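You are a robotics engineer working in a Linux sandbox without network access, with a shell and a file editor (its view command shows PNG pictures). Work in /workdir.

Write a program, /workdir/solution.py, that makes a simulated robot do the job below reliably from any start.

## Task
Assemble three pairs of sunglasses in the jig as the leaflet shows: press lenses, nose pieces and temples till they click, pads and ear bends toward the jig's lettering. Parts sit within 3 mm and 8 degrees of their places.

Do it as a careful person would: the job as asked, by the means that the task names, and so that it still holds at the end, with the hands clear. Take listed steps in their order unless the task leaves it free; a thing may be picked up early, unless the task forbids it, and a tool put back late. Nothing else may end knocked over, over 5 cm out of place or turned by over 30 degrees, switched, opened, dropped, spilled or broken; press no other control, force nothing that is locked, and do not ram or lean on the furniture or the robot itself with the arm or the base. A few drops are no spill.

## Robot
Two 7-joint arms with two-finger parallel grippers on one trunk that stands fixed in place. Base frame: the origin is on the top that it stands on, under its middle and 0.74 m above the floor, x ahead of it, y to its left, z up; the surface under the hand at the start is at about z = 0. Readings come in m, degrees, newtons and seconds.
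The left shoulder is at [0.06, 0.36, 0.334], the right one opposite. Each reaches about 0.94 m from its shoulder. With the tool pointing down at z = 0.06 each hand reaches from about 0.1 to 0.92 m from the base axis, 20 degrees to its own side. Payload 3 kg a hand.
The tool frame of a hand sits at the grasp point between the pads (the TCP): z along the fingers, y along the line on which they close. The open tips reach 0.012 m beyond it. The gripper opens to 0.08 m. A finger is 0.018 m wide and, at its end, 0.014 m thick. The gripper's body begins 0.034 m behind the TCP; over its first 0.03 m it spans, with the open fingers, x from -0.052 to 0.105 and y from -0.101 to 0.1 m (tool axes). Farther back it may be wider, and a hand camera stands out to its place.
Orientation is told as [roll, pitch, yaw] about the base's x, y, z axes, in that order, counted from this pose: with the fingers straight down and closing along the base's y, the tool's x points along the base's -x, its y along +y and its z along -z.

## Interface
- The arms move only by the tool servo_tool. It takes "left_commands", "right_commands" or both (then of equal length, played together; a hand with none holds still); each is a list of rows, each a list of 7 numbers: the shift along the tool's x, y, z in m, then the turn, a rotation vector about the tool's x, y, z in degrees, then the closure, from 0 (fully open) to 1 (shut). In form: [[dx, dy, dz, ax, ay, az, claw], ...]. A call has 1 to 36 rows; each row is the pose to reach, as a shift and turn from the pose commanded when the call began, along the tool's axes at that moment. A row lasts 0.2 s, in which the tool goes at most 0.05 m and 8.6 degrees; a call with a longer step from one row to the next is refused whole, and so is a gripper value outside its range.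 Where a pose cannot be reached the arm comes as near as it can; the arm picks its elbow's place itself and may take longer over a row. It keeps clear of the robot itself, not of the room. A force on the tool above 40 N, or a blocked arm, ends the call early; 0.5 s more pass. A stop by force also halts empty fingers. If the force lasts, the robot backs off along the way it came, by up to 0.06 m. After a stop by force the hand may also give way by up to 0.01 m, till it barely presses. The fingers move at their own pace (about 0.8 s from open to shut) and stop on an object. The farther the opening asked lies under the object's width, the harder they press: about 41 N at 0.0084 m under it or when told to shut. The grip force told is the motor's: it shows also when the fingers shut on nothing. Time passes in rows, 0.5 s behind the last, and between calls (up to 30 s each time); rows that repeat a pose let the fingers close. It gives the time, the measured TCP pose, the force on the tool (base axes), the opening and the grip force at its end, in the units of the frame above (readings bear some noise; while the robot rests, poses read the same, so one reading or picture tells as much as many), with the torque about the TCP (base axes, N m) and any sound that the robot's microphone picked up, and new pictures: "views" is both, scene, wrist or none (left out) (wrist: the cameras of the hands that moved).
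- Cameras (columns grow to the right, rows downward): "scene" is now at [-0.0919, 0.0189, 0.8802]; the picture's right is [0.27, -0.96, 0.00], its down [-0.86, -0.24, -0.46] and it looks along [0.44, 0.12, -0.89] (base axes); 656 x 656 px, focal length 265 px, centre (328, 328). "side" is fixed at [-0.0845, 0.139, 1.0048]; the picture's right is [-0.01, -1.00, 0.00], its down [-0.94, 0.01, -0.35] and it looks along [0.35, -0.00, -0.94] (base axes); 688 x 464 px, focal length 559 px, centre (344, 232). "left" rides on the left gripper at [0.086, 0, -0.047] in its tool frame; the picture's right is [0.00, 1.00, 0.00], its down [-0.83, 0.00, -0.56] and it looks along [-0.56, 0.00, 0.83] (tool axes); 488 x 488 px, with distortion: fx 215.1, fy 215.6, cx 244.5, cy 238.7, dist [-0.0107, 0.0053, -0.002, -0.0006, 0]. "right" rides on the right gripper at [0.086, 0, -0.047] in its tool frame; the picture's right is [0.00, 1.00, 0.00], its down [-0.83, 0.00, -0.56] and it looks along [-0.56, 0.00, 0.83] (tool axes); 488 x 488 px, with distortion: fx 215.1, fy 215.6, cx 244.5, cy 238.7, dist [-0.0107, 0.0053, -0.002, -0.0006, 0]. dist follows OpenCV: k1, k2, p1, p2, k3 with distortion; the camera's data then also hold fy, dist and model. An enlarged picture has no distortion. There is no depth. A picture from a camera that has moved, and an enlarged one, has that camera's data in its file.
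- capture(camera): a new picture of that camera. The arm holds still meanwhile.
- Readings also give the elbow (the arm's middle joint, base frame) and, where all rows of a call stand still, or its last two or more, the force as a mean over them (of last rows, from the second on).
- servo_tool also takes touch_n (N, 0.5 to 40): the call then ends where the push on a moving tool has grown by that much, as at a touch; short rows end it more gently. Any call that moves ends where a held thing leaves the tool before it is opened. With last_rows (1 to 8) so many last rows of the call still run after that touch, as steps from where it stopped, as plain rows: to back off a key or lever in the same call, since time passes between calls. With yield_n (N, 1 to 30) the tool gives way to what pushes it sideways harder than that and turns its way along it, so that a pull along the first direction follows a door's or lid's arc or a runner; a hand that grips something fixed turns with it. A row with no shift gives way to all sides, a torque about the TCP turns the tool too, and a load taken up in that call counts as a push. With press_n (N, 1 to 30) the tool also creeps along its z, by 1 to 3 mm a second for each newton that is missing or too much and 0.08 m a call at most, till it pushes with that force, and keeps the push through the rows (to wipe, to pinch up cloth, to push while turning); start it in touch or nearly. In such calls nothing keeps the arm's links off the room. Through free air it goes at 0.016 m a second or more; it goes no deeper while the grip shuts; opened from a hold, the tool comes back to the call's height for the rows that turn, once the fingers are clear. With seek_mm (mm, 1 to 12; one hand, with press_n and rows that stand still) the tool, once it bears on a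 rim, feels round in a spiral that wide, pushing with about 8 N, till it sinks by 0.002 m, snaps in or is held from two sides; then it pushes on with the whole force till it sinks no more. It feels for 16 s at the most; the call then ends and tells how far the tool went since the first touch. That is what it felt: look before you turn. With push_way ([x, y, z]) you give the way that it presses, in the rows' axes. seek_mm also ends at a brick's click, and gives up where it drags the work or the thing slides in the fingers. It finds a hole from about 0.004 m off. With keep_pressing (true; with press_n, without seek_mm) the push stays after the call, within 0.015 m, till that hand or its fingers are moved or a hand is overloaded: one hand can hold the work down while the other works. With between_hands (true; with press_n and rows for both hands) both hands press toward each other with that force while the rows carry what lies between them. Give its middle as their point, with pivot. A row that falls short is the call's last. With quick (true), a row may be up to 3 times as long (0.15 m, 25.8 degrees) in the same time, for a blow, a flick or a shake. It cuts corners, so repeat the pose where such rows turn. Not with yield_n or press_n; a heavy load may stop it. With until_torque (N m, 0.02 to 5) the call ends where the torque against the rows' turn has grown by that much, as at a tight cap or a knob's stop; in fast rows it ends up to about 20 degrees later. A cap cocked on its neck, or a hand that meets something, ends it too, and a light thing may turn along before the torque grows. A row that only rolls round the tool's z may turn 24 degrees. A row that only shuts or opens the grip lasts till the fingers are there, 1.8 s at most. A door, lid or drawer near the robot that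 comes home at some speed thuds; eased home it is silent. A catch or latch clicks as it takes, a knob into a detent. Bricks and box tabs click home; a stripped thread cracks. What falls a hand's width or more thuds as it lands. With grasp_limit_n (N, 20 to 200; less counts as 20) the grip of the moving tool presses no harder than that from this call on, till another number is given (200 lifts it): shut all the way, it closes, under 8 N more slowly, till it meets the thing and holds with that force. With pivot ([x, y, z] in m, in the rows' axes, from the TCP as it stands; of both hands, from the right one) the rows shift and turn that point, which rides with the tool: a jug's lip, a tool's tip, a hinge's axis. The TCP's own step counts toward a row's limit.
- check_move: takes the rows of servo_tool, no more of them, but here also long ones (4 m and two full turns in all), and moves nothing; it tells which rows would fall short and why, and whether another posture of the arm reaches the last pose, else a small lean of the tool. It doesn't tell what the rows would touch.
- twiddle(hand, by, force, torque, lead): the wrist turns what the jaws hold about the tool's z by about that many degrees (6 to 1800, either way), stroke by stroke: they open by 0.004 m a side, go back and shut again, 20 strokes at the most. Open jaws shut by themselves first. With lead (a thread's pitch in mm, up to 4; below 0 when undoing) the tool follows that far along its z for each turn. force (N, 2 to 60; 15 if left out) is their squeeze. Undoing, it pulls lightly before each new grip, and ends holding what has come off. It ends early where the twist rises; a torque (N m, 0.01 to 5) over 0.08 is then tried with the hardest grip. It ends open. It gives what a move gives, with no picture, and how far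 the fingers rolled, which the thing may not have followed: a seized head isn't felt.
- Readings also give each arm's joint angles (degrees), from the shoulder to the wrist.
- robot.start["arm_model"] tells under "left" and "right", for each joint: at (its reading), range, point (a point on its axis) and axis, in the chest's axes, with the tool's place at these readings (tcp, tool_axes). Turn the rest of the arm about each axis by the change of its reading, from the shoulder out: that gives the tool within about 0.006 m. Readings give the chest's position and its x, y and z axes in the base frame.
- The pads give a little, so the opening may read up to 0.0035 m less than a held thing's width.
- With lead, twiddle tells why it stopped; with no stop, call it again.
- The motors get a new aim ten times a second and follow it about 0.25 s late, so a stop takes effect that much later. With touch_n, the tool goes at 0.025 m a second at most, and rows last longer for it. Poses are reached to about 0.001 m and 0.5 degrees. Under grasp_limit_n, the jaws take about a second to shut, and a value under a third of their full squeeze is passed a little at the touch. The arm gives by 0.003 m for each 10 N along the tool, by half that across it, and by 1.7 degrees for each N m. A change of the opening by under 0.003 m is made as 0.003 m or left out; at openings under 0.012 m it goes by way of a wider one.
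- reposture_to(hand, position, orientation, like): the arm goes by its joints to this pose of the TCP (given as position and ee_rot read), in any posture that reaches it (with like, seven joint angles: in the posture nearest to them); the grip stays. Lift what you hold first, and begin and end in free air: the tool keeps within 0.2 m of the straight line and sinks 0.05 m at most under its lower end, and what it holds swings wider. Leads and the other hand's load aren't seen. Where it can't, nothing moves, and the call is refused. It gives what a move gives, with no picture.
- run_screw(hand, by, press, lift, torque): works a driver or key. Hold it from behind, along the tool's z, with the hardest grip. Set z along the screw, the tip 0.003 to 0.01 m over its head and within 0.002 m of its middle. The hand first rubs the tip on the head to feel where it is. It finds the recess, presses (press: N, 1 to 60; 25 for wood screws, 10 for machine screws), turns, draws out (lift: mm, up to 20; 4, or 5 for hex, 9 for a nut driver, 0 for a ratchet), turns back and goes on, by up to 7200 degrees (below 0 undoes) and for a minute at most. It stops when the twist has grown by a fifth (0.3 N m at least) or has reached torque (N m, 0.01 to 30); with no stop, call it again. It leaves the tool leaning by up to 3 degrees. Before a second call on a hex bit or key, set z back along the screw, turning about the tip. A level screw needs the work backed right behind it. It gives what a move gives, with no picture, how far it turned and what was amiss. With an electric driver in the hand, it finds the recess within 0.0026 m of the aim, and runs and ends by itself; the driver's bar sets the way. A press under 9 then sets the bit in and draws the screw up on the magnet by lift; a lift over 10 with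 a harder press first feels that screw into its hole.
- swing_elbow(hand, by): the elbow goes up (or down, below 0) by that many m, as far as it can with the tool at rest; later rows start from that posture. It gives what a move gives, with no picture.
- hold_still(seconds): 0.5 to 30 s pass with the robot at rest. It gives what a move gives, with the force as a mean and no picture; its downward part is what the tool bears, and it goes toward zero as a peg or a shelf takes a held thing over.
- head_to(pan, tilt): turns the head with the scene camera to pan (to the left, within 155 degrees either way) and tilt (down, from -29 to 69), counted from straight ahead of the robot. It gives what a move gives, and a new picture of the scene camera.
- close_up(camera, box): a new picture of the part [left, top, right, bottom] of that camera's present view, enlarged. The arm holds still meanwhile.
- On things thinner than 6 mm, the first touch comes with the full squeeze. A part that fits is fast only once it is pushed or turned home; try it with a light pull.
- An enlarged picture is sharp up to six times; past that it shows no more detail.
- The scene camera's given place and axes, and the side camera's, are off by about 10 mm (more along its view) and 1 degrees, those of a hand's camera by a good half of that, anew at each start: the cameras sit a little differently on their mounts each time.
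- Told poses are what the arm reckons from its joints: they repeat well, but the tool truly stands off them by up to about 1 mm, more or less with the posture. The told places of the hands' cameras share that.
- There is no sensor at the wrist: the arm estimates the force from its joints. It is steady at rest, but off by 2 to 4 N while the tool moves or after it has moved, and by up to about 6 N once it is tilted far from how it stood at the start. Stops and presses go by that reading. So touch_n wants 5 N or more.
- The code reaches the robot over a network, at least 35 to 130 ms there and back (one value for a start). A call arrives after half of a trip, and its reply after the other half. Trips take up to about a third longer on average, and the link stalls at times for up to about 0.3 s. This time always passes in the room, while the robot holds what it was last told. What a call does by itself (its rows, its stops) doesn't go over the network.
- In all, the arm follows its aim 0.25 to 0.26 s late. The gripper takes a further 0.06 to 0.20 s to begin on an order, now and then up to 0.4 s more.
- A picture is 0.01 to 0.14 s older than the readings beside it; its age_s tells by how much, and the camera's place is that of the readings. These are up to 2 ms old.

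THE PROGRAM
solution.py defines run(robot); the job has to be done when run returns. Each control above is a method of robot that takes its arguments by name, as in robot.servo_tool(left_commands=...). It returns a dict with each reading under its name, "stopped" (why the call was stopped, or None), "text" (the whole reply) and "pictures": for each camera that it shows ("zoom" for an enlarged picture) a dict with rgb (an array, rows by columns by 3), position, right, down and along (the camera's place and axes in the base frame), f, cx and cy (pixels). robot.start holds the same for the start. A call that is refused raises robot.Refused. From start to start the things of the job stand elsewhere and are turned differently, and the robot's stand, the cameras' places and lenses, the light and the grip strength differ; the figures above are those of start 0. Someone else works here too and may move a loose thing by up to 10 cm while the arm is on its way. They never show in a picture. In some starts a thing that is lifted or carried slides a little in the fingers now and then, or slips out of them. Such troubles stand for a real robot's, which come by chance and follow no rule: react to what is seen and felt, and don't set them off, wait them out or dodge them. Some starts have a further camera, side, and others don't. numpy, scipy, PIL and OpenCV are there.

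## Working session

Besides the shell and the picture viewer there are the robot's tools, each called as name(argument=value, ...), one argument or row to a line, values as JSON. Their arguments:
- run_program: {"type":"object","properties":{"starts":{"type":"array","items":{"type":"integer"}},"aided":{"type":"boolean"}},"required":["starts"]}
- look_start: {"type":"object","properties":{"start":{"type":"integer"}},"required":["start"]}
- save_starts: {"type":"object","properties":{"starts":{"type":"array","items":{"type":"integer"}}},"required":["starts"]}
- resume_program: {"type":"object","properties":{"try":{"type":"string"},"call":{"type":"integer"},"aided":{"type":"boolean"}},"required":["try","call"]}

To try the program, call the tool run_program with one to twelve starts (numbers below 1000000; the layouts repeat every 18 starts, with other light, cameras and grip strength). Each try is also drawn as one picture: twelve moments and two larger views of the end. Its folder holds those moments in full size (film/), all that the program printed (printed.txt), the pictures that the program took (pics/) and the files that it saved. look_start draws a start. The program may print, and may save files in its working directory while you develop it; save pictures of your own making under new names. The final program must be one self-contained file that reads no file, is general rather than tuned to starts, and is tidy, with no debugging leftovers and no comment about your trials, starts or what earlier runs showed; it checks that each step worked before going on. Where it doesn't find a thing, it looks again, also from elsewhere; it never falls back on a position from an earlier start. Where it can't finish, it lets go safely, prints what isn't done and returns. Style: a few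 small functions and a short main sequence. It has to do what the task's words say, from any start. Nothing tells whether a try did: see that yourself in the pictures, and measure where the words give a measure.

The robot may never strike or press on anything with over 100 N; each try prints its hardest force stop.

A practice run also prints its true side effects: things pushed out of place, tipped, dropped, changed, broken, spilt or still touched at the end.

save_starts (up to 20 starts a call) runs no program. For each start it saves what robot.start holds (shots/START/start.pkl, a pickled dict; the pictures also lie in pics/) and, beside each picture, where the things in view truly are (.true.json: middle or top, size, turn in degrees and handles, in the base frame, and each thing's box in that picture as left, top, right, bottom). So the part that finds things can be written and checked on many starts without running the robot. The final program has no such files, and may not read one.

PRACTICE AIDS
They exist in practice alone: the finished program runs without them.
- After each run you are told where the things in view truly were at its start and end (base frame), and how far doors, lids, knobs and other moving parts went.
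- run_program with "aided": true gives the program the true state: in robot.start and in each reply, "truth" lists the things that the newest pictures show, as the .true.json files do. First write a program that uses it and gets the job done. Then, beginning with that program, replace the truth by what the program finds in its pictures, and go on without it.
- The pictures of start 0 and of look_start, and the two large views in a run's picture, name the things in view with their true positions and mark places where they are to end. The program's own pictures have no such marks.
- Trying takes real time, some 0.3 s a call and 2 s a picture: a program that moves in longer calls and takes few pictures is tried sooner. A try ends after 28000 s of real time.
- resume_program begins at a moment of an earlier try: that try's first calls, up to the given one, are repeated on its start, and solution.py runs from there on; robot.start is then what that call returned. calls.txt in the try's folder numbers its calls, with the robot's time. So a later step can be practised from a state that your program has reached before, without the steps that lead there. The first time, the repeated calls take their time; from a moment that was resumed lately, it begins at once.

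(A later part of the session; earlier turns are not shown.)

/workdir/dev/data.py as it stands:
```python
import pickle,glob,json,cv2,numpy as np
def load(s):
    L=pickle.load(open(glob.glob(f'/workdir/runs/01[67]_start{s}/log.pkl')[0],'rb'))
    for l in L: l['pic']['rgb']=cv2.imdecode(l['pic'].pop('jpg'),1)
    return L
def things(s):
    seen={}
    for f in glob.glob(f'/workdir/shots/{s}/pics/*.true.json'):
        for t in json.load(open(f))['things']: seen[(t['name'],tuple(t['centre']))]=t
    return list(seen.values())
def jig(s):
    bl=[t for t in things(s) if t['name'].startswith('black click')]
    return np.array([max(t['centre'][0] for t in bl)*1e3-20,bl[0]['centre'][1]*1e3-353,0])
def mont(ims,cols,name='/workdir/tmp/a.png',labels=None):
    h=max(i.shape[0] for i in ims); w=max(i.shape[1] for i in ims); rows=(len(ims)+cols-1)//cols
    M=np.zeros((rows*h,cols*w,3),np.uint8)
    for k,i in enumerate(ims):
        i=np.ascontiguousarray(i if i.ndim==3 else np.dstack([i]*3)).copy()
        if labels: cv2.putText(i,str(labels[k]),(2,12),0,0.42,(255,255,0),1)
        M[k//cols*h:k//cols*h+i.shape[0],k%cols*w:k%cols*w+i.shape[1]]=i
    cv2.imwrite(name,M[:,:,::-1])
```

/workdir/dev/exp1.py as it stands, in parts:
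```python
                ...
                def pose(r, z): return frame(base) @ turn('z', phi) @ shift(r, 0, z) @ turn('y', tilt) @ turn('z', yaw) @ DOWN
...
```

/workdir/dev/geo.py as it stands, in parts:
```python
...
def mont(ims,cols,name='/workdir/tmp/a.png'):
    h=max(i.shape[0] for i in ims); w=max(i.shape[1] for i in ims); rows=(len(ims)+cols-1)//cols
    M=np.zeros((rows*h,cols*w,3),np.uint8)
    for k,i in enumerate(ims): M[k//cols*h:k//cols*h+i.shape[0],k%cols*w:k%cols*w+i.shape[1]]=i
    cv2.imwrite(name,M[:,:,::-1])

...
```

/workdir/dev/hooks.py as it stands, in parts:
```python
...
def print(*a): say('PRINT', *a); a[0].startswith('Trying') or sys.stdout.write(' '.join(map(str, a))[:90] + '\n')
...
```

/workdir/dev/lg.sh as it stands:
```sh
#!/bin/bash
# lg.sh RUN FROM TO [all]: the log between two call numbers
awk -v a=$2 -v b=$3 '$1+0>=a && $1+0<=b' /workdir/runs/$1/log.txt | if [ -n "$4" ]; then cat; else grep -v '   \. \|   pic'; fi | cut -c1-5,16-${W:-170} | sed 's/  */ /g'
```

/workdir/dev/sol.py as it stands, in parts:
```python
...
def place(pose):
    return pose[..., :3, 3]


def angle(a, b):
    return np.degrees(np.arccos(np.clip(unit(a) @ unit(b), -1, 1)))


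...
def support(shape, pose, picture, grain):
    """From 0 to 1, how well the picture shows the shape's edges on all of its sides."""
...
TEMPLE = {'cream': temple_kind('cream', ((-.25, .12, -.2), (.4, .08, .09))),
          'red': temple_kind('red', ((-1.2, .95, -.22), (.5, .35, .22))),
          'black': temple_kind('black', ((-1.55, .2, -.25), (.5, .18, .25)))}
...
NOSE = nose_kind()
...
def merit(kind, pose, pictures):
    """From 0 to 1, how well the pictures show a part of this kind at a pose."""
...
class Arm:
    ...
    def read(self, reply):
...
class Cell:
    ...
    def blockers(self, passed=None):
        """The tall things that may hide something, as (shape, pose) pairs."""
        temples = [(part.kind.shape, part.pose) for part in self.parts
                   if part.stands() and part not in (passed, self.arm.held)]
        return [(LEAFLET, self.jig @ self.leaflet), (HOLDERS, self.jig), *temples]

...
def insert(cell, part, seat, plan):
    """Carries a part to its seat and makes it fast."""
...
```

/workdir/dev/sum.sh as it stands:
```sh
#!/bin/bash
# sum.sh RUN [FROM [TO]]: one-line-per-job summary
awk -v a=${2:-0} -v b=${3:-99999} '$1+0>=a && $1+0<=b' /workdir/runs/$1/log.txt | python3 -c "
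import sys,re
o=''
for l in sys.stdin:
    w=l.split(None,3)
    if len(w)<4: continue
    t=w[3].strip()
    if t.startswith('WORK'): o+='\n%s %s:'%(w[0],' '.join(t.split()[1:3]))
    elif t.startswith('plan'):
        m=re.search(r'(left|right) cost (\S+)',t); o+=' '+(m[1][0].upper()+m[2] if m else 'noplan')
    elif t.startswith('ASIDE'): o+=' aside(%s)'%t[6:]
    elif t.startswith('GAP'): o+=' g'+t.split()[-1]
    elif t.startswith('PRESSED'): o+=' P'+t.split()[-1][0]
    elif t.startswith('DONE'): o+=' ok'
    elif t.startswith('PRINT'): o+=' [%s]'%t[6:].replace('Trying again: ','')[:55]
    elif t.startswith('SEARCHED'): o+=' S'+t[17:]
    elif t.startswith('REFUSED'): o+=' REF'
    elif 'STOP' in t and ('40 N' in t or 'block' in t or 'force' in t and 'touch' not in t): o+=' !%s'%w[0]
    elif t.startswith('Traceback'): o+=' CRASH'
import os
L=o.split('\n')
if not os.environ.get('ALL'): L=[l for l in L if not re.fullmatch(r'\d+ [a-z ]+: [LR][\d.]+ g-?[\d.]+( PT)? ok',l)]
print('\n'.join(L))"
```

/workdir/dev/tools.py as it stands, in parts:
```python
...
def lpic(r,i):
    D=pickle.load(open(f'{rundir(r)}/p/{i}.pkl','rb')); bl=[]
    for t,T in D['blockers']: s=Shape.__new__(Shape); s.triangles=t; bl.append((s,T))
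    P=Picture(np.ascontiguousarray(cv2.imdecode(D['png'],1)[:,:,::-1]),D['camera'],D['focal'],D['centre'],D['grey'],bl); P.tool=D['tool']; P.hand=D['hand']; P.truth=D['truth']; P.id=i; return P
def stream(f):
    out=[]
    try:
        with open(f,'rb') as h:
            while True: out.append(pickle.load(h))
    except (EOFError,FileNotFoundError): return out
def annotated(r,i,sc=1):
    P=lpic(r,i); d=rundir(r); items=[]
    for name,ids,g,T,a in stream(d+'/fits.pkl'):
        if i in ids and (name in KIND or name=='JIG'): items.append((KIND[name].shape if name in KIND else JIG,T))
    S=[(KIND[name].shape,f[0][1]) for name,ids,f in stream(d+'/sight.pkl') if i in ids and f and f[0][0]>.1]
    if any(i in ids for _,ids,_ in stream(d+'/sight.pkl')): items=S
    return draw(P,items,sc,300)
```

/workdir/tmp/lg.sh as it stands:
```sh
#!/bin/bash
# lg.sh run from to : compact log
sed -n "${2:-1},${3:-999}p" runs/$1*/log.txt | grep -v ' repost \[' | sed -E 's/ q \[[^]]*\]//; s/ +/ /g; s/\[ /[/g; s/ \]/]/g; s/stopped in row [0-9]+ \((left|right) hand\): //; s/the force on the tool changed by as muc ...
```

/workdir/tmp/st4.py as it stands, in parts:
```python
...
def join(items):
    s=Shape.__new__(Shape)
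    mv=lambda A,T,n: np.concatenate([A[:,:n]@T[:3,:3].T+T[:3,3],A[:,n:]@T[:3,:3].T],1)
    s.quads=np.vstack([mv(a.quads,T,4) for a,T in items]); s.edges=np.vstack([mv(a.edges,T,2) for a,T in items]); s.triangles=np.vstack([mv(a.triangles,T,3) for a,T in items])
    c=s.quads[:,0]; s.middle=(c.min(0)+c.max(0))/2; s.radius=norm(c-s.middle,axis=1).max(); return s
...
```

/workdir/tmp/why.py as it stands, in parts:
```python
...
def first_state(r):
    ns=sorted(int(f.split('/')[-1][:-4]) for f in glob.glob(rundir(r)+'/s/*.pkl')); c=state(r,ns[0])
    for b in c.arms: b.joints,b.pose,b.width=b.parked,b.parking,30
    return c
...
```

```bash
cd /workdir; python - <<'E'
import pickle,numpy as np
np.set_printoptions(suppress=True,linewidth=170,precision=1)
O=pickle.load(open('/workdir/tmp/Ra.pkl','rb'))+pickle.load(open('/workdir/tmp/Rb.pkl','rb'))
for o in O:
    if 'nose' in o[0]: print(o[1][-11:],o[2],o[3][:6],'res',o[3][:2]-o[3][2:4]-o[3][4:6])
import sys; sys.path.insert(0,'/workdir/dev')
from tools import *
print(NOSE.shape.middle,NOSE.box)
E
for r in 12 24 25 35; do dev/sum.sh 025_start$r | cut -c1-220; done; grep -h 'HOLD nose' runs/02[45]*/log.txt | awk '{$1=$2=$3=$4=$5=$6="";print}' | tr -s ' ' | paste -sd' ' | cut -c1-1800
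```

```text
025_start12 140 [ 0.3  0.2  1.3 -0.6 -0.3  0.2] res [-0.7  0.5]
025_start12 145 [-0.9  0.1  0.  -0.7 -0.4  0.3] res [-0.5  0.4]
025_start12 150 [ nan  nan -0.1  0.2 -0.4  0.1] res [nan nan]
025_start24 137 [ 1.2 -0.   0.8 -1.  -0.4  0.1] res [0.9 0.8]
025_start24 150 [ nan  nan  0.4  0.5 -1.7 -0.3] res [nan nan]
025_start24 155 [ 1.1  0.2 -0.7 -0.1  1.  -0.1] res [0.8 0.4]
025_start25 142 [ 1.4  0.1  1.2 -0.  -0.7  0.2] res [ 0.9 -0. ]
025_start25 147 [ nan  nan -0.7  0.3  0.1 -0.1] res [nan nan]
025_start25 152 [ 0.2  0.3  0.  -0.6 -0.2  0. ] res [0.3 0.9]
025_start35 135 [-0.4 -0.5 -0.5 -0.4 -0.5  0.1] res [ 0.6 -0.2]
025_start35 146 [ nan  nan -0.1 -0.6 -0.1 -0.5] res [nan nan]
025_start35 164 [-0.1 -0.8 -0.2 -0.7 -0.3  0.1] res [ 0.5 -0.1]
025_start35 166 [-3.5 -0.1 -0.5  0.2 -0.   0.2] res [-3.  -0.5]
025_start35 168 [-2.4 -0.4 -0.6 -0.3  0.1 -0.1] res [-1.9 -0. ]
025_start35 175 [ 0.6  1.  -0.3  0.1 -0.5  1.1] res [ 1.4 -0.2]
025_start35 186 [ 0.5 -0.3  0.7 -0.5 -0.3  0.7] res [ 0.1 -0.5]
[-5.06  0.    0.  ] [[[-15.62  -9.99  -4.8 ]
  [  5.5    9.99   4.8 ]]]
 S['black temple']
224 cream front: R0.0 REF g-0.4 ok
281 black front: aside(nose piece) L0.0 g0.2
463 green lens: L0.0 g3.5 !495 PT ok
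708 red temple: R0.5 g9.1 g0.7 ok
775 black temple: S['black temple']
883 black temple: S['black temple']
1001 black temple: S[]
1007 black temple: R0.5 g0.8 ok [All three pairs are assembled.]
 S[]
137 cream front: R0.0 [a cream front slipped out of the fingers.] S['cream front']
231 red front: R0.0 [a red front is no longer where it was.] S[]
447 brown lens: R0.0 g4.0 !480 PT ok
515 green lens: L0.0 !534 g4.7 PT ok
592 nose piece: noplan aside(nose piece) R4.1 g0.1
615 nose piece: noplan aside(nose piece) L4.6 g2.9
639 nose piece: L0.0 g1.5 !668 !669 PT ok
755 red temple: L0.2 REF REF REF g0.3 ok
795 red temple: L0.5 REF g1.6 ok
831 black temple: L0.5 REF g-0.0 ok
863 black temple: L0.5 g-0.3 ok [All three pairs are assembled.]
 S[]
172 black front: R0.0 REF REF REF [the fingers missed a black front.]
196 black front: R0.0 REF REF REF REF [the right arm found no way.]
214 black front: REF R4.0 g4.4 g4.6 g5.0 [a black front does not go down.] g0.7
257 black front: REF REF R4.0 REF g3.0 g4.9 g3.2 [a black front does not go down.] g-0.9
312 black front: REF REF R3.8 REF REF REF [the right arm found no way.]
337 black front: REF R0.0 REF REF REF REF [the right arm found no way.]
354 black front: R4.0 g4.4 g5.0 g5.1 [a black front does not go down.] g0.6
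397 black front: REF R4.5 [a black front slipped out of the fingers.] S[]
414 black front: R0.0 REF REF g-0.4 ok
482 blue lens: L0.0 g4.2 !512 PT ok
649 nose piece: L0.0 REF g1.8 PT ok
808 red temple: R0.2 REF g0.5 ok
884 black temple: R0.5 g0.1 ok [All three pairs are assembled.]
 S['black temple']
245 red front: aside(nose piece) R0.0 g-0.0
267 red front: aside(nose piece) L0.0 g-0.2
389 brown lens: R0.0 g4.1 !421 PT ok
489 green lens: L0.8 g5.0 !522 PT ok
524 nose piece: noplan aside(nose piece) R3.7 g-0.9
548 nose piece: R0.0 g0.3 PF PF [a nose piece did not click.]
599 nose piece: aside(nose piece) R5.6 g4.0
657 nose piece: noplan aside(nose piece) L4.0 g-0.5
676 nose piece: [a nose piece is no longer where it was.] S[]
706 nose piece: L0.0 g6.7 g6.0 g5.8 [a nose piece does not go down.] g2.4
780 nose piece: noplan aside(nose piece) noplan [a nose piece cannot be gripped where it lies.]
790 nose piece: noplan aside(nose piece) R4.9 g4.3
972 black temple: R0.5 g0.4 ok [All three pairs are assembled.]
 [-0.8 -0.1 -1.6 -0.3 -2.8 -0.9]  [ 0.2 -0.7 -0.2 -0.1 -2.8 0.2]  [ 0.6 0.2 0.2 -0.7 -0.5 0.3]  [-0.3 -0.5 -0.4 -0.6 1.4 -1.6]  [-0.3 -0.1 0.1 0.3 0.2 1.3]  [ 1.1 0.9 -0.3 0.3 -2. -1.5]  [-0.6 0.3 -0.3 0.5 -1.1 0.1]  [ 0.6 0.8 -0.2 -1.1 -0.4 0.7]  [-0.4 -0.2 -0.6 0. -2.1 2.1]  [ 0.4 1.1 0. -0.1 0.5 1.4]  [-1. 1. -0.6 -0.6 0.8 0.2]  [ 0.3 0.7 0.2 -1. -1. -1.2]  [-0.1 1. 0.1 -0.4 -0.8 1.7]  [ 0.3 -0.4 -0.3 0.1 -1.2 -0.3]  [ 0.3 -0. 0.3 0.1 -3.4 -1.8]  [-0.2 0.9 -0.1 -0.1 -1.4 -0.6]  [ 0.2 0.3 -0.5 0.6 0.6 -0.1]  [ 0.2 -0.1 0.1 0.1 -1.9 -0.8]  [ 1.3 0.2 -0.5 0.3 -0.3 -0.2]  [ 0.4 0.4 0.1 -0.6 0.2 1.4]  [ 0. -0.3 0.2 0.3 -1.4 1. ]  [-0.1 0.6 -0.2 -0.2 0.1 4.3]  [ 1. -0.2 0.4 1. 1.4 0.3]  [-1. 0.6 0.3 0.1 -2.4 0.3]  [ 0.2 0.5 0.3 -1.1 -1.7 0.8]  [ 0.1 -0.1 0.5 0.4 0.2 -0.5]  [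 0.2 -0.4 0.3 0. -2.5 0.3]  [-0.2 1. 1.2 0.2 -2.7 -0.5]  [-0.1 -0.4 0.1 0.2 -1.9 -0.3]  [-0.4 -0. 0.7 0.7 0. 0.7]  [-1.2 -0.2 -0.5 -1.2 0.7 -2.1]  [ 0.9 -0.1 -0.2 0.9 -1.3 -0.4]  [ 0. 0.4 0.2 -0.5 -5.4 1.6]  [-0.3 0.6 0.4 -0.1 -1.9 0.4]  [ 1.4 -0.5 -0.1 0. -1.2 0.3]  [-3.1 -0.1 -0.9 0. 0.7 -1.7]  [-1.3 -0.3 -0.8 0.4 -0.3 -1. ]  [-0.7 0.7 0.2 0. -1.4 -0.5]  [-0.2 0.5 -0.3 -0.1 -0.8 -0.3]  [ 0.3 0.2 -0.7 -0.7 1.7 -1.4]  [ 0. 0.6 0.5 0.4 0.6 -0.8]  [-2.1 0.5 2. 1.2 -2.7 1.5]  [ 0.4 -0.2 -0. 0.3 -0. -0.2]  [ 0.5 0.2 -0.4 -0.5 0.8 -0.9]  [ 0.2 1. -0.5 0.7 1.5 -0. ]  [ 0.5 -0.2 0.4 -0.7 -0.9 0.9]  [-0.8 0.6 -0.5 0.5 0.6 0.3]
```

```bash
cd /workdir; for r in 23 34 29 33; do echo == $r; dev/sum.sh 025_start$r | cut -c1-170 | head -14; done; cat tmp/look.py
```

```text
== 23
 S['red temple']
216 cream front: R1.5 [the fingers missed a cream front.]
235 cream front: R0.5 !248 [the fingers missed a cream front.]
404 brown lens: L0.0 g4.6 !434 PT ok
465 green lens: REF REF noplan aside(green lens) noplan [a green lens cannot be gripped where it lies.]
475 green lens: REF REF REF noplan aside(green lens) noplan [a green lens cannot be gripped where it lies.]
485 green lens: REF REF noplan aside(green lens) noplan [a green lens cannot be gripped where it lies.]
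494 green lens: REF REF REF noplan aside(green lens) noplan [a green lens cannot be gripped where it lies.]
504 green lens: REF REF noplan aside(green lens) noplan [a green lens cannot be gripped where it lies.]
513 green lens: REF REF REF noplan aside(green lens) noplan [a green lens cannot be gripped where it lies.]
523 green lens: REF REF noplan aside(green lens) noplan [a green lens cannot be gripped where it lies.]
532 green lens: REF REF REF noplan aside(green lens) noplan [a green lens cannot be gripped where it lies.]
542 green lens: REF REF noplan aside(green lens) noplan [a green lens cannot be gripped where it lies.]
551 green lens: REF REF REF noplan aside(green lens) noplan [a green lens cannot be gripped where it lies.]
== 34
 REF S[]
222 cream front: R0.5 [the fingers missed a cream front.]
331 blue lens: noplan aside(blue lens) noplan [a blue lens cannot be gripped where it lies.]
338 blue lens: noplan aside(blue lens) noplan [a blue lens cannot be gripped where it lies.]
344 blue lens: noplan aside(blue lens) noplan [a blue lens cannot be gripped where it lies.]
480 blue lens: noplan aside(blue lens) noplan [a blue lens cannot be gripped where it lies.]
487 blue lens: noplan aside(blue lens) noplan [a blue lens cannot be gripped where it lies.]
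493 blue lens: noplan aside(blue lens) noplan [a blue lens cannot be gripped where it lies.]
499 blue lens: noplan aside(blue lens) noplan [a blue lens cannot be gripped where it lies.]
505 blue lens: noplan aside(blue lens) noplan [a blue lens cannot be gripped where it lies.]
511 blue lens: noplan aside(blue lens) noplan [a blue lens cannot be gripped where it lies.]
517 blue lens: noplan aside(blue lens) noplan [a blue lens cannot be gripped where it lies.]
523 blue lens: noplan aside(blue lens) noplan [a blue lens cannot be gripped where it lies.]
529 blue lens: noplan aside(blue lens) noplan [a blue lens cannot be gripped where it lies.] [Stopped: gave up on a blue lens.] [Not done: blue lens of the cream pair, no
== 29
 S[]
152 cream front: aside(red front) R0.0 g-0.4
198 red front: aside(nose piece) R0.0 g-0.3
221 red front: R0.0 [a red front slipped out of the fingers.] S[]
329 blue lens: noplan aside(blue lens) noplan [a blue lens cannot be gripped where it lies.]
336 blue lens: noplan aside(blue lens) noplan [a blue lens cannot be gripped where it lies.]
342 blue lens: noplan aside(blue lens) noplan [a blue lens cannot be gripped where it lies.]
348 brown lens: L0.0 [a brown lens slipped out of the fingers.] CRASH noplan
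== 33
 S[]
193 cream front: R0.0 REF g-0.3 ok
397 green lens: L0.0 [a green lens slipped out of the fingers.] CRASH noplan
import sys; sys.path.insert(0,'/workdir/tmp')
from why import *
def views(r,pt,n=2,rad=60,grain=.3,items=()):
    d=rundir(r); L=[]
    for f in glob.glob(d+'/p/*.pkl'):
        i=int(f.split('/')[-1][:-4])
        if i>MAXP: continue
        D=pickle.load(open(f,'rb')); loc=apply(inv(D['camera']),pt)[0]
        if loc[2]>0:
            q=loc[:2]/loc[2]*D['focal']+D['centre']
            if (q>40).all() and (q<448).all(): L.append((loc[2]/D['focal'],i))
    out=[]
    for _,i in sorted(L)[:n]:
        P=lpic(r,i).around(pt,rad,grain); im=draw(P,items,1,200); cv2.putText(im,f'{r[-2:]} p{i}',(3,14),0,.5,(255,255,0)); out.append(im)
    return out
MAXP=45
if __name__=='__main__':
    ims=[]
    for a in sys.argv[1:]:
        r,x,y=a.split(','); c=first_state(r); p=near(c,float(x),float(y)); ims+=views(r,p.middle(),2,60,.35,[(p.kind.shape,p.pose)])
    rows=[np.hstack(ims[i:i+4]+[ims[0]*0]*(4-len(ims[i:i+4]))) for i in range(0,len(ims),4)]
    cv2.imwrite('/workdir/tmp/a.png',np.vstack(rows)[:,:,::-1])
```

```bash
cd /workdir; python - <<'E'
import sys; sys.path.insert(0,'/workdir/dev'); sys.path.insert(0,'/workdir/tmp')
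from why import *
for d in sorted(glob.glob('runs/024_*')+glob.glob('runs/025_*'),key=lambda d:int(d.split('start')[1])%18):
    try: c=first_state(d)
    except Exception as e: print(d,'none'); continue
    n=int(d.split('start')[1]); s=''
    for p in c.parts:
        t=angle(p.pose[:3,2],UP)
        if 'lens' in p.kind.name and (t>7 or abs(place(p.pose)[2]-24)>2.5): s+=' | %s %s tilt %.0f n%s m%.2f'%(p.kind.name[:2],place(inv(c.jig)@p.pose).round(),t,p.pose[:2,2].round(2),p.merit)
    print(n%18,d[5:],s)
E
```

```text
0 024_start18  | bl [  -1. -246.   22.] tilt 44 n[-0.12 -0.68] m0.60 | gr [ -73. -232.   20.] tilt 3 n[ 0.04 -0.  ] m0.76 | gr [ -74. -168.   19.] tilt 3 n[ 0.05 -0.01] m0.68
1 024_start19  | bl [   1. -159.   18.] tilt 9 n[-0.11 -0.1 ] m0.92 | bl [  -1. -230.   20.] tilt 11 n[-0.2  -0.02] m0.92 | gr [ -64. -166.   18.] tilt 2 n[ 0.02 -0.02] m0.82 | gr [ -73. -246.   23.] tilt 45 n[-0.04 -0.71] m0.65 | br [  73. -160.   21.] tilt 3 n[-0.04 -0.04] m0.85
2 024_start20  | bl [   2. -160.   21.] tilt 11 n[-0.17 -0.07] m0.91 | bl [  -2. -234.   22.] tilt 10 n[-0.17  0.04] m0.91 | gr [ -71. -232.   20.] tilt 8 n[0.04 0.14] m0.82 | gr [ -67. -156.   20.] tilt 0 n[-0. -0.] m0.78
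3 024_start21  | bl [   0. -159.   20.] tilt 10 n[-0.16 -0.08] m0.91 | gr [ -73. -232.   19.] tilt 6 n[0.05 0.1 ] m0.85 | gr [ -72. -159.   20.] tilt 1 n[ 0.01 -0.  ] m0.81
4 024_start22  | bl [   2. -162.   19.] tilt 9 n[-0.1   0.13] m0.92 | gr [ -68. -155.   19.] tilt 0 n[0.   0.01] m0.81 | gr [ -76. -237.   18.] tilt 2 n[0.01 0.03] m0.74 | br [  72. -161.   21.] tilt 3 n[0.05 0.01] m0.88 | br [  72. -233.   20.] tilt 3 n[0.04 0.04] m0.74
runs/024_start23 none
5 025_start23  | bl [   1. -161.   14.] tilt 14 n[-0.21 -0.13] m0.89 | bl [   1. -232.   17.] tilt 2 n[-0.04 -0.  ] m0.89 | gr [ -75. -163.   13.] tilt 2 n[ 0.02 -0.03] m0.82 | gr [ -77. -260.    5.] tilt 18 n[-0.02 -0.3 ] m0.57 | br [  72. -158.   18.] tilt 3 n[ 0.02 -0.06] m0.82 | br [  71. -224.   19.] tilt 7 n[ 0.11 -0.05] m0.82
6 024_start24  | bl [   2. -160.   18.] tilt 13 n[-0.18 -0.14] m0.91 | gr [ -69. -224.   19.] tilt 7 n[ 0.05 -0.11] m0.86 | gr [ -75. -155.   18.] tilt 1 n[ 0.   -0.02] m0.79
6 025_start24  | bl [  -0. -160.   20.] tilt 12 n[ 0.18 -0.09] m0.90 | bl [   0. -233.   21.] tilt 14 n[0.24 0.  ] m0.85 | gr [ -72. -224.   17.] tilt 5 n[ 0.08 -0.  ] m0.77 | gr [ -78. -155.   18.] tilt 4 n[ 0.06 -0.02] m0.72 | br [  72. -233.   21.] tilt 3 n[0.05 0.  ] m0.81
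runs/024_start25 none
7 025_start25  | bl [   2. -158.   17.] tilt 9 n[-0.11 -0.11] m0.92 | bl [   6. -241.   20.] tilt 2 n[-0.03  0.03] m0.86 | gr [ -71. -158.   17.] tilt 0 n[ 0.01 -0.01] m0.82 | gr [ -69. -225.   16.] tilt 5 n[ 0.07 -0.05] m0.82 | br [  72. -231.   21.] tilt 7 n[0.13 0.02] m0.82 | br [  72. -158.   20.] tilt 3 n[ 0.01 -0.06] m0.82
8 025_start26  | bl [  -1. -161.   21.] tilt 8 n[-0.08  0.11] m0.93 | bl [  -4. -277.   14.] tilt 15 n[0.   0.27] m0.63 | gr [ -74. -161.   20.] tilt 2 n[ 0.03 -0.  ] m0.84 | gr [ -74. -232.   19.] tilt 1 n[0.01 0.02] m0.77
9 025_start27  | bl [  -4. -167.   22.] tilt 9 n[-0.14 -0.06] m0.92 | bl [  -3. -241.   23.] tilt 11 n[-0.19  0.04] m0.89 | gr [ -67. -156.   20.] tilt 1 n[ 0.01 -0.01] m0.82 | gr [ -74. -249.   19.] tilt 36 n[-0.04 -0.58] m0.53
10 024_start28  | bl [  -1. -161.   24.] tilt 8 n[0.14 0.01] m0.93 | gr [ -70. -152.   19.] tilt 7 n[ 0.12 -0.  ] m0.80 | gr [ -74. -234.   22.] tilt 3 n[0.05 0.01] m0.73
runs/024_start29 none
11 025_start29  | bl [  -0. -158.   22.] tilt 10 n[-0.14 -0.1 ] m0.91 | bl [ -11. -240.   24.] tilt 52 n[-0.62 -0.48] m0.53 | gr [ -68. -238.   21.] tilt 4 n[ 0.04 -0.07] m0.87 | gr [ -73. -158.   21.] tilt 1 n[ 0.   -0.01] m0.84 | br [  72. -237.   25.] tilt 8 n[0.12 0.06] m0.85
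12 025_start12  | bl [   1. -158.   18.] tilt 15 n[-0.1  -0.24] m0.89 | bl [  -1. -233.   19.] tilt 5 n[-0.07  0.05] m0.88 | gr [ -72. -159.   18.] tilt 0 n[ 0.01 -0.  ] m0.78 | gr [ -70. -259.   13.] tilt 24 n[-0.01 -0.4 ] m0.60 | br [  72. -231.   21.] tilt 4 n[-0.06 -0.  ] m0.88
13 025_start31  | bl [   3. -166.   22.] tilt 10 n[0.13 0.11] m0.92 | gr [ -73. -159.   17.] tilt 5 n[0.09 0.  ] m0.83 | gr [ -75. -259.   11.] tilt 16 n[ 0.04 -0.28] m0.64 | br [  66. -233.   21.] tilt 4 n[-0.07  0.01] m0.89 | br [  73. -159.   21.] tilt 3 n[-0.04 -0.03] m0.86
14 025_start14  | bl [   0. -164.   16.] tilt 8 n[-0.1  -0.09] m0.91 | bl [   2. -239.   18.] tilt 5 n[-0.06  0.06] m0.90 | gr [ -70. -236.   15.] tilt 4 n[ 0.03 -0.06] m0.84 | gr [ -70. -166.   15.] tilt 1 n[ 0.02 -0.02] m0.84 | br [  72. -232.   19.] tilt 2 n[ 0.01 -0.03] m0.83 | br [  72. -159.   18.] tilt 4 n[ 0.03 -0.06] m0.81
15 025_start33  | bl [   2. -235.   21.] tilt 13 n[-0.22  0.04] m0.90 | bl [   5. -153.   19.] tilt 10 n[-0.16 -0.08] m0.85 | gr [ -74. -153.   18.] tilt 2 n[ 0.03 -0.03] m0.77 | gr [ -77. -263.   13.] tilt 13 n[-0.02 -0.23] m0.72 | br [  65. -232.   22.] tilt 9 n[ 0.16 -0.01] m0.83
runs/024_start34 none
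16 025_start34  | bl [   1. -159.   21.] tilt 18 n[-0.13 -0.28] m0.93 | bl [  10. -223.   23.] tilt 55 n[0.6  0.55] m0.65 | gr [ -75. -237.   20.] tilt 5 n[ 0.05 -0.07] m0.82 | gr [ -71. -159.   20.] tilt 2 n[ 0.03 -0.02] m0.81 | br [  73. -232.   23.] tilt 7 n[ 0.13 -0.02] m0.84
17 024_start35  | gr [ -72. -159.   19.] tilt 0 n[ 0.01 -0.  ] m0.80 | gr [ -74. -246.   22.] tilt 44 n[-0.04 -0.7 ] m0.62
17 025_start35  | bl [  -2. -156.   20.] tilt 18 n[-0.11 -0.29] m0.92 | gr [ -73. -159.   19.] tilt 2 n[ 0.03 -0.01] m0.81 | gr [ -74. -245.   22.] tilt 43 n[-0.01 -0.69] m0.42 | br [  73. -159.   19.] tilt 3 n[-0.04 -0.03] m0.85
```

```bash
cd /workdir; grep -h 'sight green' runs/025_start23/log.txt | tail -3 | cut -c1-30,150-330;  grep -h 'sight blue' runs/025_start34/log.txt | tail -2| cut -c1-50,150-330; grep -h 'sight blue' runs/025_start29/log.txt | tail -2| cut -c1-50,150-330; W=260 dev/lg.sh 025_start33 397 420 all | cut -c1-170 | head -30
```

```text
 560  1135  254   sight green 1 0.08 [ -77.3 -259.2   15.8][23.9 -3.7  1.3] TRUE d[-0.1 -0.5  0.6] tilt 24
 569  1162  262   sight green 1 0.08 [ -77.2 -259.5   15.3][23.7 -3.7  1.3] TRUE d[-0.  -0.7  0.2] tilt 24
 579  1194  268   sight green 0 0.07 [ -77.1 -259.5   15.4][23.5 -3.8  1.4] TRUE d[ 0.1 -0.8  0.2] tilt 24
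 528  1000  254   sight blue lens [143, 144] 0.57  0.09 [  10.2 -222.4   21.9][-43.1  37.6 -13.9] TRUE d[ 0.9  0.2 -0.5] tilt 55
 534  1012  259   sight blue lens [145, 146] 0.64  0.04 [  10.  -222.2   22.3][-43.3  37.4 -13.8] TRUE d[ 0.6  0.4 -0.1] tilt 55
 341   653  165   sight blue lens [97, 98] 0.68 0..07 [ -11.3 -239.8   23.4][ 40.1 -41.1 -15.5] TRUE d[-1.  -0.2  1.3] tilt 56
 347   664  170   sight blue lens [99, 100] 0.67 00.07 [ -11.3 -239.5   24.1][ 40.7 -40.7 -16.6] TRUE d[-1.1  0.2  2.1] tilt 56
 397 . servo l [437. 86.7 72.1] [ 0 0 -90] F [0 1 0] w0.0 
 397 PRESSED green lens True
 397 DONE green lens [ 72. -33. 15.6][0. 0. 0.]
 397 WORK green lens black (72, 33, 15.6)
 398 . repos l [ 284.8 -173.7 147.7] [ 0 0 -90] F [ 1 -1 2] w0.0 q[ 68 20 -1 121 1 39 -23] 
 399 pic 94 l
 400 . repos l [ 298.8 -156.6 134.2] [ 0 0 -135] F [ 0 -1 2] w0.0 q[ 64 20 2 124 -1 36 -69] 
 401 . repos l [ 311.1 -140.1 122.2] [ 0 0 -180] F [1 0 0] w0.0 q[ 60 20 3 126 -2 34 -116] 
 402 pic 95 l
 402 sight green lens [94, 95] 0.50 0.50 0.50 0.49 0.49 0.49 0.49 0.48 0.48 0.48 0.46 0.45 0.30 0.24 0.22 0.20 0.19 0.16 0.12 0.09 0.06 0.06 [ -75.3 -264.1 16.9][12.7 1.8
 402 plan green lens left cost 0.0 open 50 pick [ -75. -266.7 28.1][ -1.9 12.7 -92.6] put [72. 33. 32.1][ 0. -0. -90.]
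 403 . repos l [ 300.4 -145.2 94.2] [ -5 4 -136] F [0 0 1] w0.0 q[ 62 26 3 120 -5 40 -68] 
 404 . repos l [ 289.6 -146.8 67.9] [ -2 13 -93] F [1 0 0] w0.0 q[ 65 31 1 116 -6 46 -21] 
 405 . servo l [ 289.6 -146.7 67.8] [ -2 13 -92] F [1 0 0] w50.6 
 406 pic 96 l
 406 fit green lens [96] [ -75.2 -264. 16.9][12.5 0.9 -2.1] d [ 0.1 0.1 0. -0.2 -0.9 0.2] sup 0.89
 407 . servo l [ 289.8 -146.5 67.7] [ -1 12 -92] F [1 0 0] w50.6 
 408 . servo l {'touch_n': 8} [ 289.8 -146.9 46.4] [ -1 12 -92] F [1 0 0] w50.6 
 409 . servo l {'touch_n': 6} [ 290.1 -147.6 27.9] [ -1 12 -92] F [-1 -1 0] w50.6 
 410 . servo l {'grasp_limit_n': 22} [ 290.1 -147.6 28. ] [ -1 12 -92] F [-1 -1 0] w37.1 
 411 . servo l [ 289.6 -147.1 67.7] [ -1 13 -92] F [ 2 -1 0] w37.1 
 412 . repos l [400. -2.2 68.5] [ 0 6 -91] F [1 2 0] w22.1 q[ 48 22 -1 134 -7 29 -37] stopped (left hand): the held thing left the tool; the commanded pose is now the mea
 412 PRINT Trying again: a green lens slipped out of the fingers.
 413 . servo l [396.7 -7.2 88.3] [ 0 6 -92] F [ 0 0 -1] w0.4 
 414 . repos l [459.9 70.6 324.7] [ 0 0 -90] F [ 1 0 -1] w0.4 q[ 38 -9 -2 130 0 59 -54] 
 415 pic 97 l
 415 sight green lens [97] 0.64 0.63 0.62 0.62 0.58 0.48 0.41 0.37 0.35 0.32 0.29 0.24 0.17 0.17 0.17 0.14 0.14 0.14 [ 37.2 -124.9 1.6][ 37.5 -8.5 166.1] TRUE d[-0.7 -1.2
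 416 . repos l [397.2 -35.3 137.3] [ 0 0 -90] F [ 1 -1 1] w0.4 q[ 48 14 1 134 -1 33 -40] 
 417 pic 98 l
 418 . repos l [526.9 145.7 439.7] [ 0 0 -45] F [ 0 -1 0] w0.4 q[ 25 -9 0 113 0 76 -20] 
```

```bash
cd /workdir; grep -h 'sight green' runs/025_start23/log.txt | tail -1 | cut -c1-50; python - <<'E'
import sys; sys.path.insert(0,'/workdir/dev')
from tools import *
import re
ids=list(map(int,re.findall(r'sight green lens \[(\d+), (\d+)\]',open('runs/025_start23/log.txt').read())[-1]))
mont([annotated('025_start23',i) for i in ids]+[annotated('025_start34',i) for i in (145,146)]+[annotated('025_start29',i) for i in (99,100)],3)
E
```

```text
 579  1194  268   sight green lens [139, 140] 0.65
```

View /workdir/tmp/a.png

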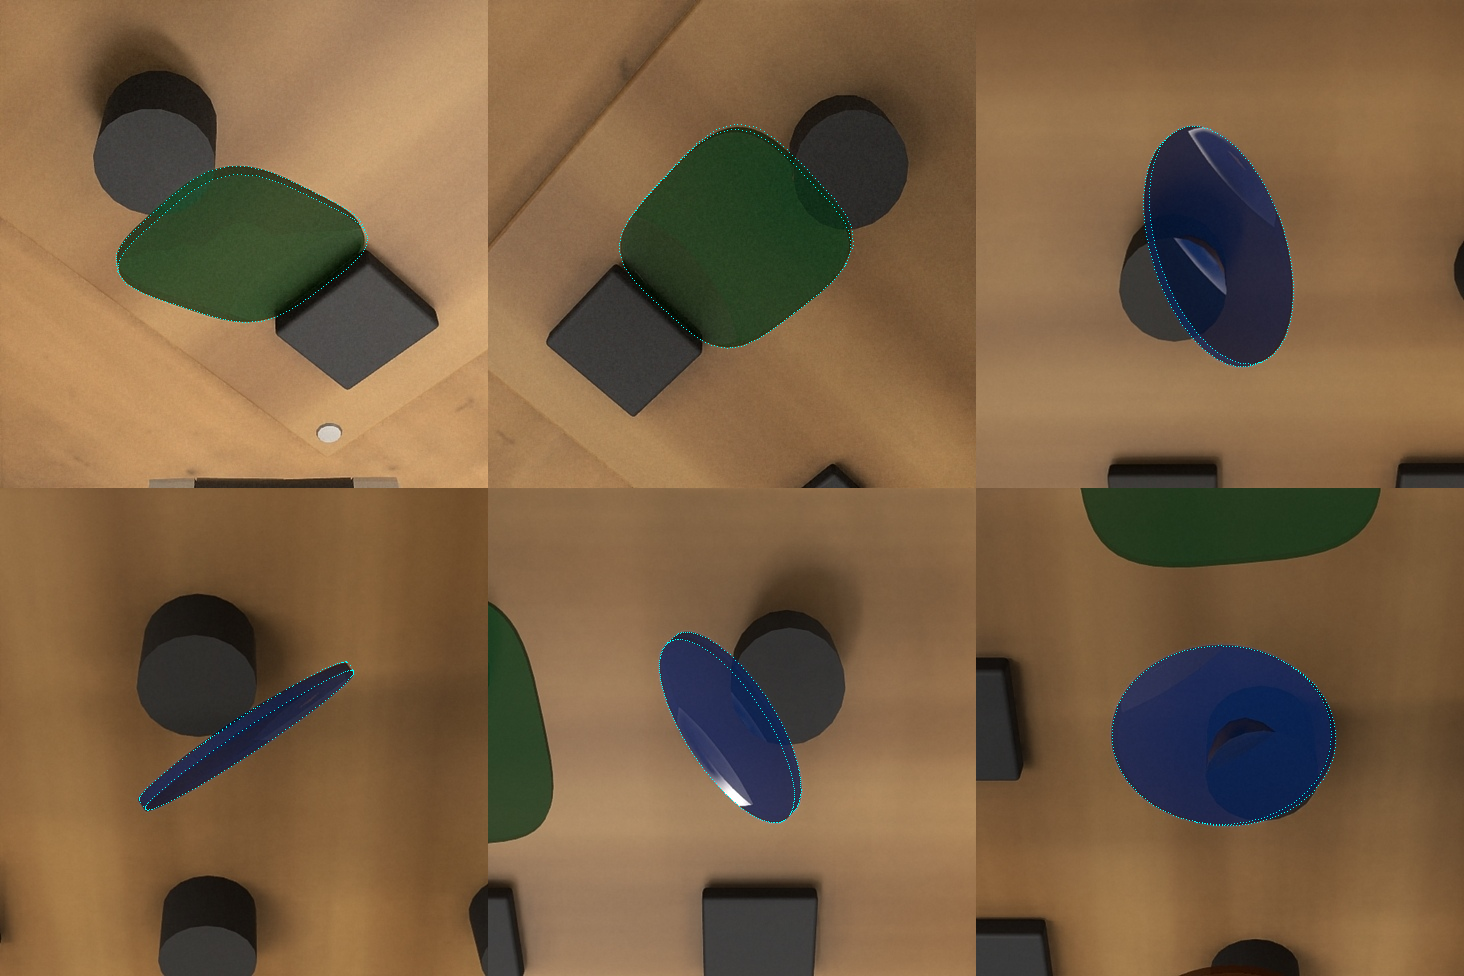

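```bash
cd /workdir; for r in 025_start23 025_start26 025_start34 025_start25; do grep -B9 'fingers missed' runs/$r/log.txt | grep -v ' pic \|repos\|REFUSED' | cut -c1-5,16-175 | sed 's/  */ /g' | grep 'fit\|grasp\|touch_n.: 6\|PRINT' ; done; grep -h RACK runs/02[45]*/log.txt | cut -c17-140 | sed "s/[(',]//g"
```

```text
 228 fit cream front [74] [ 49. 238.8 17.6][ 0.3 0.2 -74. ] d [-0.3 -0.5 0.4 -0.2 0.4 -0.2] sup 0.63
 231 . servo r {'touch_n': 6} [363.7 158.6 33.3] [ 0 0 106] F [ 0 -1 0] w52.0 
 232 . servo r {'grasp_limit_n': 22} [363.6 158.6 33.4] [ 0 0 106] F [ 0 -1 0] w22.8 
 234 PRINT Trying again: the fingers missed a cream front.
 243 fit cream front [77] [ 46.7 237.7 17.9][ 0.1 0. -75.5] d [-0.5 -0. 0.1 -0.1 -0.5 0.1] sup 0.59
 246 . servo r {'touch_n': 6} [362.1 156.2 32.6] [ 0 20 -76] F [-2 0 0] w51.7 
 247 . servo r {'grasp_limit_n': 22} [362.2 156.1 33.1] [ 0 20 -76] F [-1 1 1] w22.8 
 249 PRINT Trying again: the fingers missed a cream front.
 201 fit red front [68] [-185.6 -118.8 -1. ][1. 0.1 9. ] d [ 0.2 0.8 -0.3 0.8 -0.7 0.6] sup 0.56
 204 . servo l {'touch_n': 6} [ 180.5 -199.3 14. ] [1 0 9] F [ 0 -3 -2] w52.5 
 205 . servo l {'grasp_limit_n': 22} [ 180.4 -199.6 15.1] [1 0 9] F [ 0 -1 1] w23.2 
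 207 PRINT Trying again: the fingers missed a red front.
 235 fit cream front [83] [109.9 94.3 11.5][ 8.1 6.7 37.9] d [ 0.5 -0.2 0.3 0.1 0.9 0.2] sup 0.70
 238 . servo r {'touch_n': 6} [477.6 62.5 26.7] [ -8 13 -145] F [2 1 1] w51.8 
 239 . servo r {'grasp_limit_n': 22} [478.6 62.6 29. ] [ -8 14 -145] F [1 2 6] w16.8 
 241 PRINT Trying again: the fingers missed a cream front.
 191 fit black front [58] [-172.6 258.1 -0.2][ -0. -0.8 160.8] d [ 0. -0.8 -0.5 -0.3 0.1 -0.4] sup 0.58
 194 . servo r {'touch_n': 6} [193.9 275.9 44.7] [ 0 -1 161] F [-1 -1 3] w52.2 right hand out of reach, approached as far as the arm can: row 3 (row 3: the 
 195 PRINT Trying again: the fingers missed a black front.
RACK [red 0.3) red 0.28) bla 0.36) bla 0.37) cre 0.25) cre 0.32)]
RACK [red 0.27) red 0.25) bla 0.33) bla 0.33) cre 0.29) cre 0.32)]
RACK [red 0.33) red 0.29) bla 0.29) bla 0.32) cre 0.45) cre 0.56)]
RACK [red 0.28) red 0.22) bla 0.22) bla 0.21) cre 0.35) cre 0.42)]
RACK [red 0.3) red 0.31) bla 0.36) bla 0.33) cre 0.25) cre 0.29)]
RACK [red 0.3) red 0.2) bla 0.33) bla 0.29) cre 0.27) cre 0.35)]
RACK [red 0.28) red 0.28) bla 0.31) bla 0.31) cre 0.21) cre 0.31)]
RACK [red 0.27) red 0.25) bla 0.22) bla 0.29) cre 0.51) cre 0.54)]
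RACK [red 0.25) red 0.22) bla 0.25) cre 0.26) cre 0.31)]
RACK [red 0.25) red 0.22) bla 0.25) cre 0.26) cre 0.31) nos 0.44) blu 0.83) blu 0.8)
RACK [red 0.25) red 0.22) bla 0.25) cre 0.26) cre 0.31) nos 0.44) blu 0.83) blu 0.8)
RACK [red 0.25) red 0.22) bla 0.25) cre 0.26) cre 0.31) nos 0.44) blu 0.83) blu 0.8)
RACK [red 0.28) red 0.29) bla 0.31) bla 0.31) cre 0.31) cre 0.34)]
RACK [red 0.28) bla 0.33) bla 0.3) cre 0.33) cre 0.36)]
RACK [red 0.24) red 0.24) bla 0.26) bla 0.35) cre 0.34) cre 0.44)]
RACK [red 0.22) red 0.25) bla 0.3) bla 0.3) cre 0.3) cre 0.35)]
RACK [red 0.27) red 0.25) bla 0.23) bla 0.31) cre 0.37) cre 0.51)]
RACK [red 0.33) red 0.31) bla 0.4) bla 0.4) cre 0.43) cre 0.38)]
RACK [red 0.25) red 0.25) bla 0.35) bla 0.32) cre 0.38) cre 0.41)]
RACK [red 0.3) red 0.3) bla 0.32) bla 0.31) cre 0.31) cre 0.32)]
RACK [red 0.29) red 0.28) bla 0.35) bla 0.38) cre 0.36) cre 0.35)]
RACK [red 0.27) red 0.29) bla 0.2) bla 0.25) cre 0.24) cre 0.32)]
RACK [red 0.23) red 0.26) bla 0.22) cre 0.37) cre 0.47)]
RACK [blu 0.77) blu 0.75) gre 0.63) gre 0.39) bro 0.72) bro 0.68) nos 0.39) bla 0.46)
```

```bash
cd /workdir; cat > tmp/rk.py <<'E'
import sys; sys.path.insert(0,'/workdir/dev')
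from tools import *
out=[]
for d in sorted(glob.glob('runs/024_*')+glob.glob('runs/025_*')):
    F=[f for f in stream(d+'/fits.pkl') if f[0]=='cream temple' and f[4][0][0]==.4]
    for i in range(0,len(F)-5,6):
        P=[lpic(d,j) for j in F[i][1]]
        for p in P: p.blockers=p.blockers[:3]
        s=''
        for _,ids,g,T,a in F[i:i+6]:
            m=[merit(k,T,P) for k in TEMPLE.values()]; s+=' %s%2d/%2d(%s)'%('crb'[np.argmax(m)],100*max(m),100*sorted(m)[1],','.join('%d'%(100*support(TEMPLE['red'].shape,T,p,.45)) for p in P))
        print(d[5:],F[i][1],s)
E
python tmp/rk.py
```

```text
024_start18 [18, 19]  r28/ 5(38,40) r31/10(51,39) b38/13(66,41) b35/12(54,39) c25/ 7(48,23) c30/ 9(54,36)
024_start19 [17, 18]  r26/ 6(35,43) r27/10(47,39) b32/10(57,35) b32/11(56,34) c28/ 9(43,35) c31/10(59,34)
024_start20 [17, 18]  r32/ 6(39,64) r29/ 8(43,46) b28/ 9(36,44) b32/10(42,47) c45/18(63,50) c51/15(75,52)
024_start21 [17, 18]  r27/ 4(32,45) r28/ 7(40,38) b27/ 9(27,49) b22/ 8(24,40) c33/11(41,44) c41/10(50,49)
024_start22 [17, 18]  r29/ 6(36,48) r33/10(50,44) b36/12(62,40) b32/11(64,29) c25/ 8(46,26) c31/10(56,35)
024_start24 [21, 22]  r29/11(52,49) r19/11(41,34) b32/12(45,50) b28/15(54,40) c26/10(48,27) c34/12(51,44)
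024_start28 [18, 19]  r27/ 7(45,39) r26/10(41,44) b29/12(44,42) b31/12(44,44) c20/ 9(36,28) c33/13(50,47)
024_start35 [17, 18]  r30/ 6(31,58) r27/ 7(39,42) b23/ 8(37,26) b28/ 9(42,33) c50/17(68,58) c53/13(78,51)
025_start12 [19, 20]  r24/ 5(27,42) r20/ 6(31,27) b22/ 7(35,23) b27/ 9(37,32) c26/ 7(39,26) c31/ 6(56,25)
025_start12 [178, 179]  b 2/ 1(4,6) b 2/ 1(4,3) b21/ 6(38,20) b 1/ 1(4,4) b 2/ 1(6,5) b 1/ 0(4,3)
025_start12 [216, 217]  b 1/ 1(3,4) b 1/ 1(4,3) b19/ 7(27,23) b 1/ 1(4,4) b 1/ 1(3,6) b 1/ 1(3,3)
025_start12 [260, 261]  b 2/ 1(4,5) b 2/ 1(5,5) b23/ 8(43,22) b 1/ 1(5,3) b 2/ 1(5,5) b 1/ 1(3,4)
025_start14 [18, 19]  r26/ 6(39,43) r28/10(38,47) b30/10(52,35) b29/10(57,30) c30/11(51,34) c34/13(55,45)
025_start23 [19, 20]  r28/ 7(60,38) r17/ 6(22,38) b32/10(38,51) b28/ 8(27,51) c32/15(38,51) c35/14(43,48)
025_start24 [20, 21]  r23/ 6(33,40) r22/ 7(39,39) b25/ 9(48,30) b32/12(60,42) c33/11(45,44) c43/13(62,49)
025_start25 [18, 19]  r25/ 6(39,37) r24/ 8(45,31) b30/10(51,34) b30/11(53,33) c31/ 9(48,38) c34/11(52,46)
025_start26 [18, 19]  r26/ 4(27,48) r30/ 8(41,41) b22/ 7(31,26) b31/10(43,38) c36/11(44,45) c50/11(57,62)
025_start27 [17, 18]  r33/ 6(43,59) r31/11(49,49) b37/11(59,49) b41/11(60,48) c42/17(61,47) c37/13(50,43)
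025_start29 [18, 19]  r25/ 6(34,54) r24/ 9(39,46) b37/11(57,56) b37/10(66,46) c35/14(52,40) c39/14(51,51)
025_start31 [17, 18]  r27/ 7(45,41) r29/12(45,48) b31/12(38,46) b30/12(44,39) c30/16(48,47) c31/14(43,50)
025_start33 [18, 19]  r27/ 6(37,43) r28/ 8(47,42) b34/12(65,41) b36/12(67,42) c38/13(55,51) c31/10(46,43)
025_start34 [19, 20]  r26/ 5(55,27) r24/ 5(28,44) b20/ 7(24,32) b31/10(51,36) c23/ 7(22,37) c32/ 7(30,47)
025_start35 [17, 18]  r21/ 4(27,36) r25/ 7(47,28) b21/ 7(29,26) b22/ 7(30,27) c36/12(41,49) c48/13(71,47)
025_start35 [154, 155]  r26/ 5(43,34) r24/ 6(27,44) b23/ 8(27,39) b27/ 8(32,40) c48/18(52,72) c50/14(50,73)
```

```bash
cd /workdir; python - <<'E'
import re,glob,numpy as np
from collections import defaultdict
np.set_printoptions(suppress=True,linewidth=170,precision=1)
Z=defaultdict(list); T=[]
for f in sorted(glob.glob('runs/02[45]*/log.txt')):
    for m in re.finditer(r'sight (\w+) lens \[\d+, \d+\] (\S+).*? \[([^\]]*)\]\[([^\]]*)\] TRUE d\[([^\]]*)\] tilt (\d+)',open(f).read()):
        p,r=np.array(m[3].split(),float),np.array(m[4].split(),float)
        if int(m[6])<2 and float(m[2])>.4:
            if p[2]>21.5: Z[m[1]].append(np.r_[p[2],np.hypot(*r[:2])])
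            else: T.append((f[5:16],m[1],p,r,m[5]))
for k,v in Z.items(): v=np.array(v); print(k,len(v),'z %.2f sd %.2f min %.1f max %.1f tilt med %.1f max %.1f'%(v[:,0].mean(),v[:,0].std(),v[:,0].min(),v[:,0].max(),np.median(v[:,1]),v[:,1].max()))
for t in T: print(*t)
E
```

```text
blue 39 z 23.98 sd 0.80 min 22.3 max 26.1 tilt med 0.5 max 3.7
brown 43 z 23.84 sd 0.92 min 22.0 max 26.2 tilt med 1.0 max 5.1
green 27 z 23.87 sd 0.75 min 22.6 max 25.3 tilt med 0.7 max 3.4
024_start24 green [235.7 459.9   2.2] [-0.1 -0.7  0.1] -0.5  1.3  0.7
024_start24 green [235.4 380.1   2.1] [ 0.7 -1.5 -0.1] -0.9  1.4  0.5
024_start24 green [236.  460.4   1.9] [ 0.  -0.8  0. ] -0.1  1.7  0.4
024_start24 green [ 35.1 460.6   1.4] [-0.  -1.4  0. ] -1.   1.2 -0.1
024_start24 green [234.7 340.4   2.3] [ 0.6  0.2 -0.6] -0.5  1.7  0.7
024_start24 green [-45.2 460.1   1.6] [ 0.6 -0.8 -0. ] -0.3  0.8  0. 
024_start24 green [235.7 460.6   2.2] [ 0.7 -0.7  0.1] -0.4  1.9  0.6
024_start24 green [234.7 301.    1.7] [ 0.2 -2.9  0.5] -0.7  1.3  0.2
024_start24 green [235.  460.8   2.1] [ 0.5 -0.7  1.1] -1.1  1.1  0.5
024_start24 green [ -4.5 460.1   1.6] [ 0.5 -0.4  0. ] -0.7  0.7  0. 
024_start24 green [236.  460.5   1.7] [ 0.2 -1.7  0.1] -0.1  1.8  0.1
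024_start24 green [-84.4 460.3   1.7] [-0.7 -1.5 -0.2] -0.6  1.   0.1
024_start24 green [235.9 460.6   1.9] [ 0.5 -1.3  0.1] -0.2  1.   0.3
024_start24 green [ -4.7 460.3   1.8] [ 0.6 -0.4  0.1] -0.8  0.9  0.3
024_start24 green [ -4.7 460.2   1.7] [ 0.7 -0.5  0.2] -0.8  0.8  0.2
024_start28 blue [-165.6 -341.4    1.3] [-0.3  3.9  0.8] -0.5 -0.9 -0.9
024_start28 blue [-205.2  461.     1.3] [ 3.2 -3.5 91.9] -0.7 -0.7 -0.9
024_start28 blue [235.3 460.1   1.2] [-2.3 -1.3 -3.9] -0.3 -0.6 -1. 
024_start28 blue [-205.2  459.4    1.1] [-3.4  0.2 90.8] -0.8 -0.3 -1.1
024_start28 blue [236.  459.7   1.6] [-1.4 -2.7 88.9] -0.6 -0.1 -0.7
024_start28 blue [-205.5  461.5    1.5] [ 3.4 -4.6 93.9] -0.1 -0.2 -0.8
024_start28 blue [235.  459.2   1.5] [ 2.1 -2.5 -2. ] -0.6 -0.5 -0.7
024_start28 blue [-205.7  458.9    1.2] [-2.2 -3.9 -0.1] -0.3  0.3 -1. 
```

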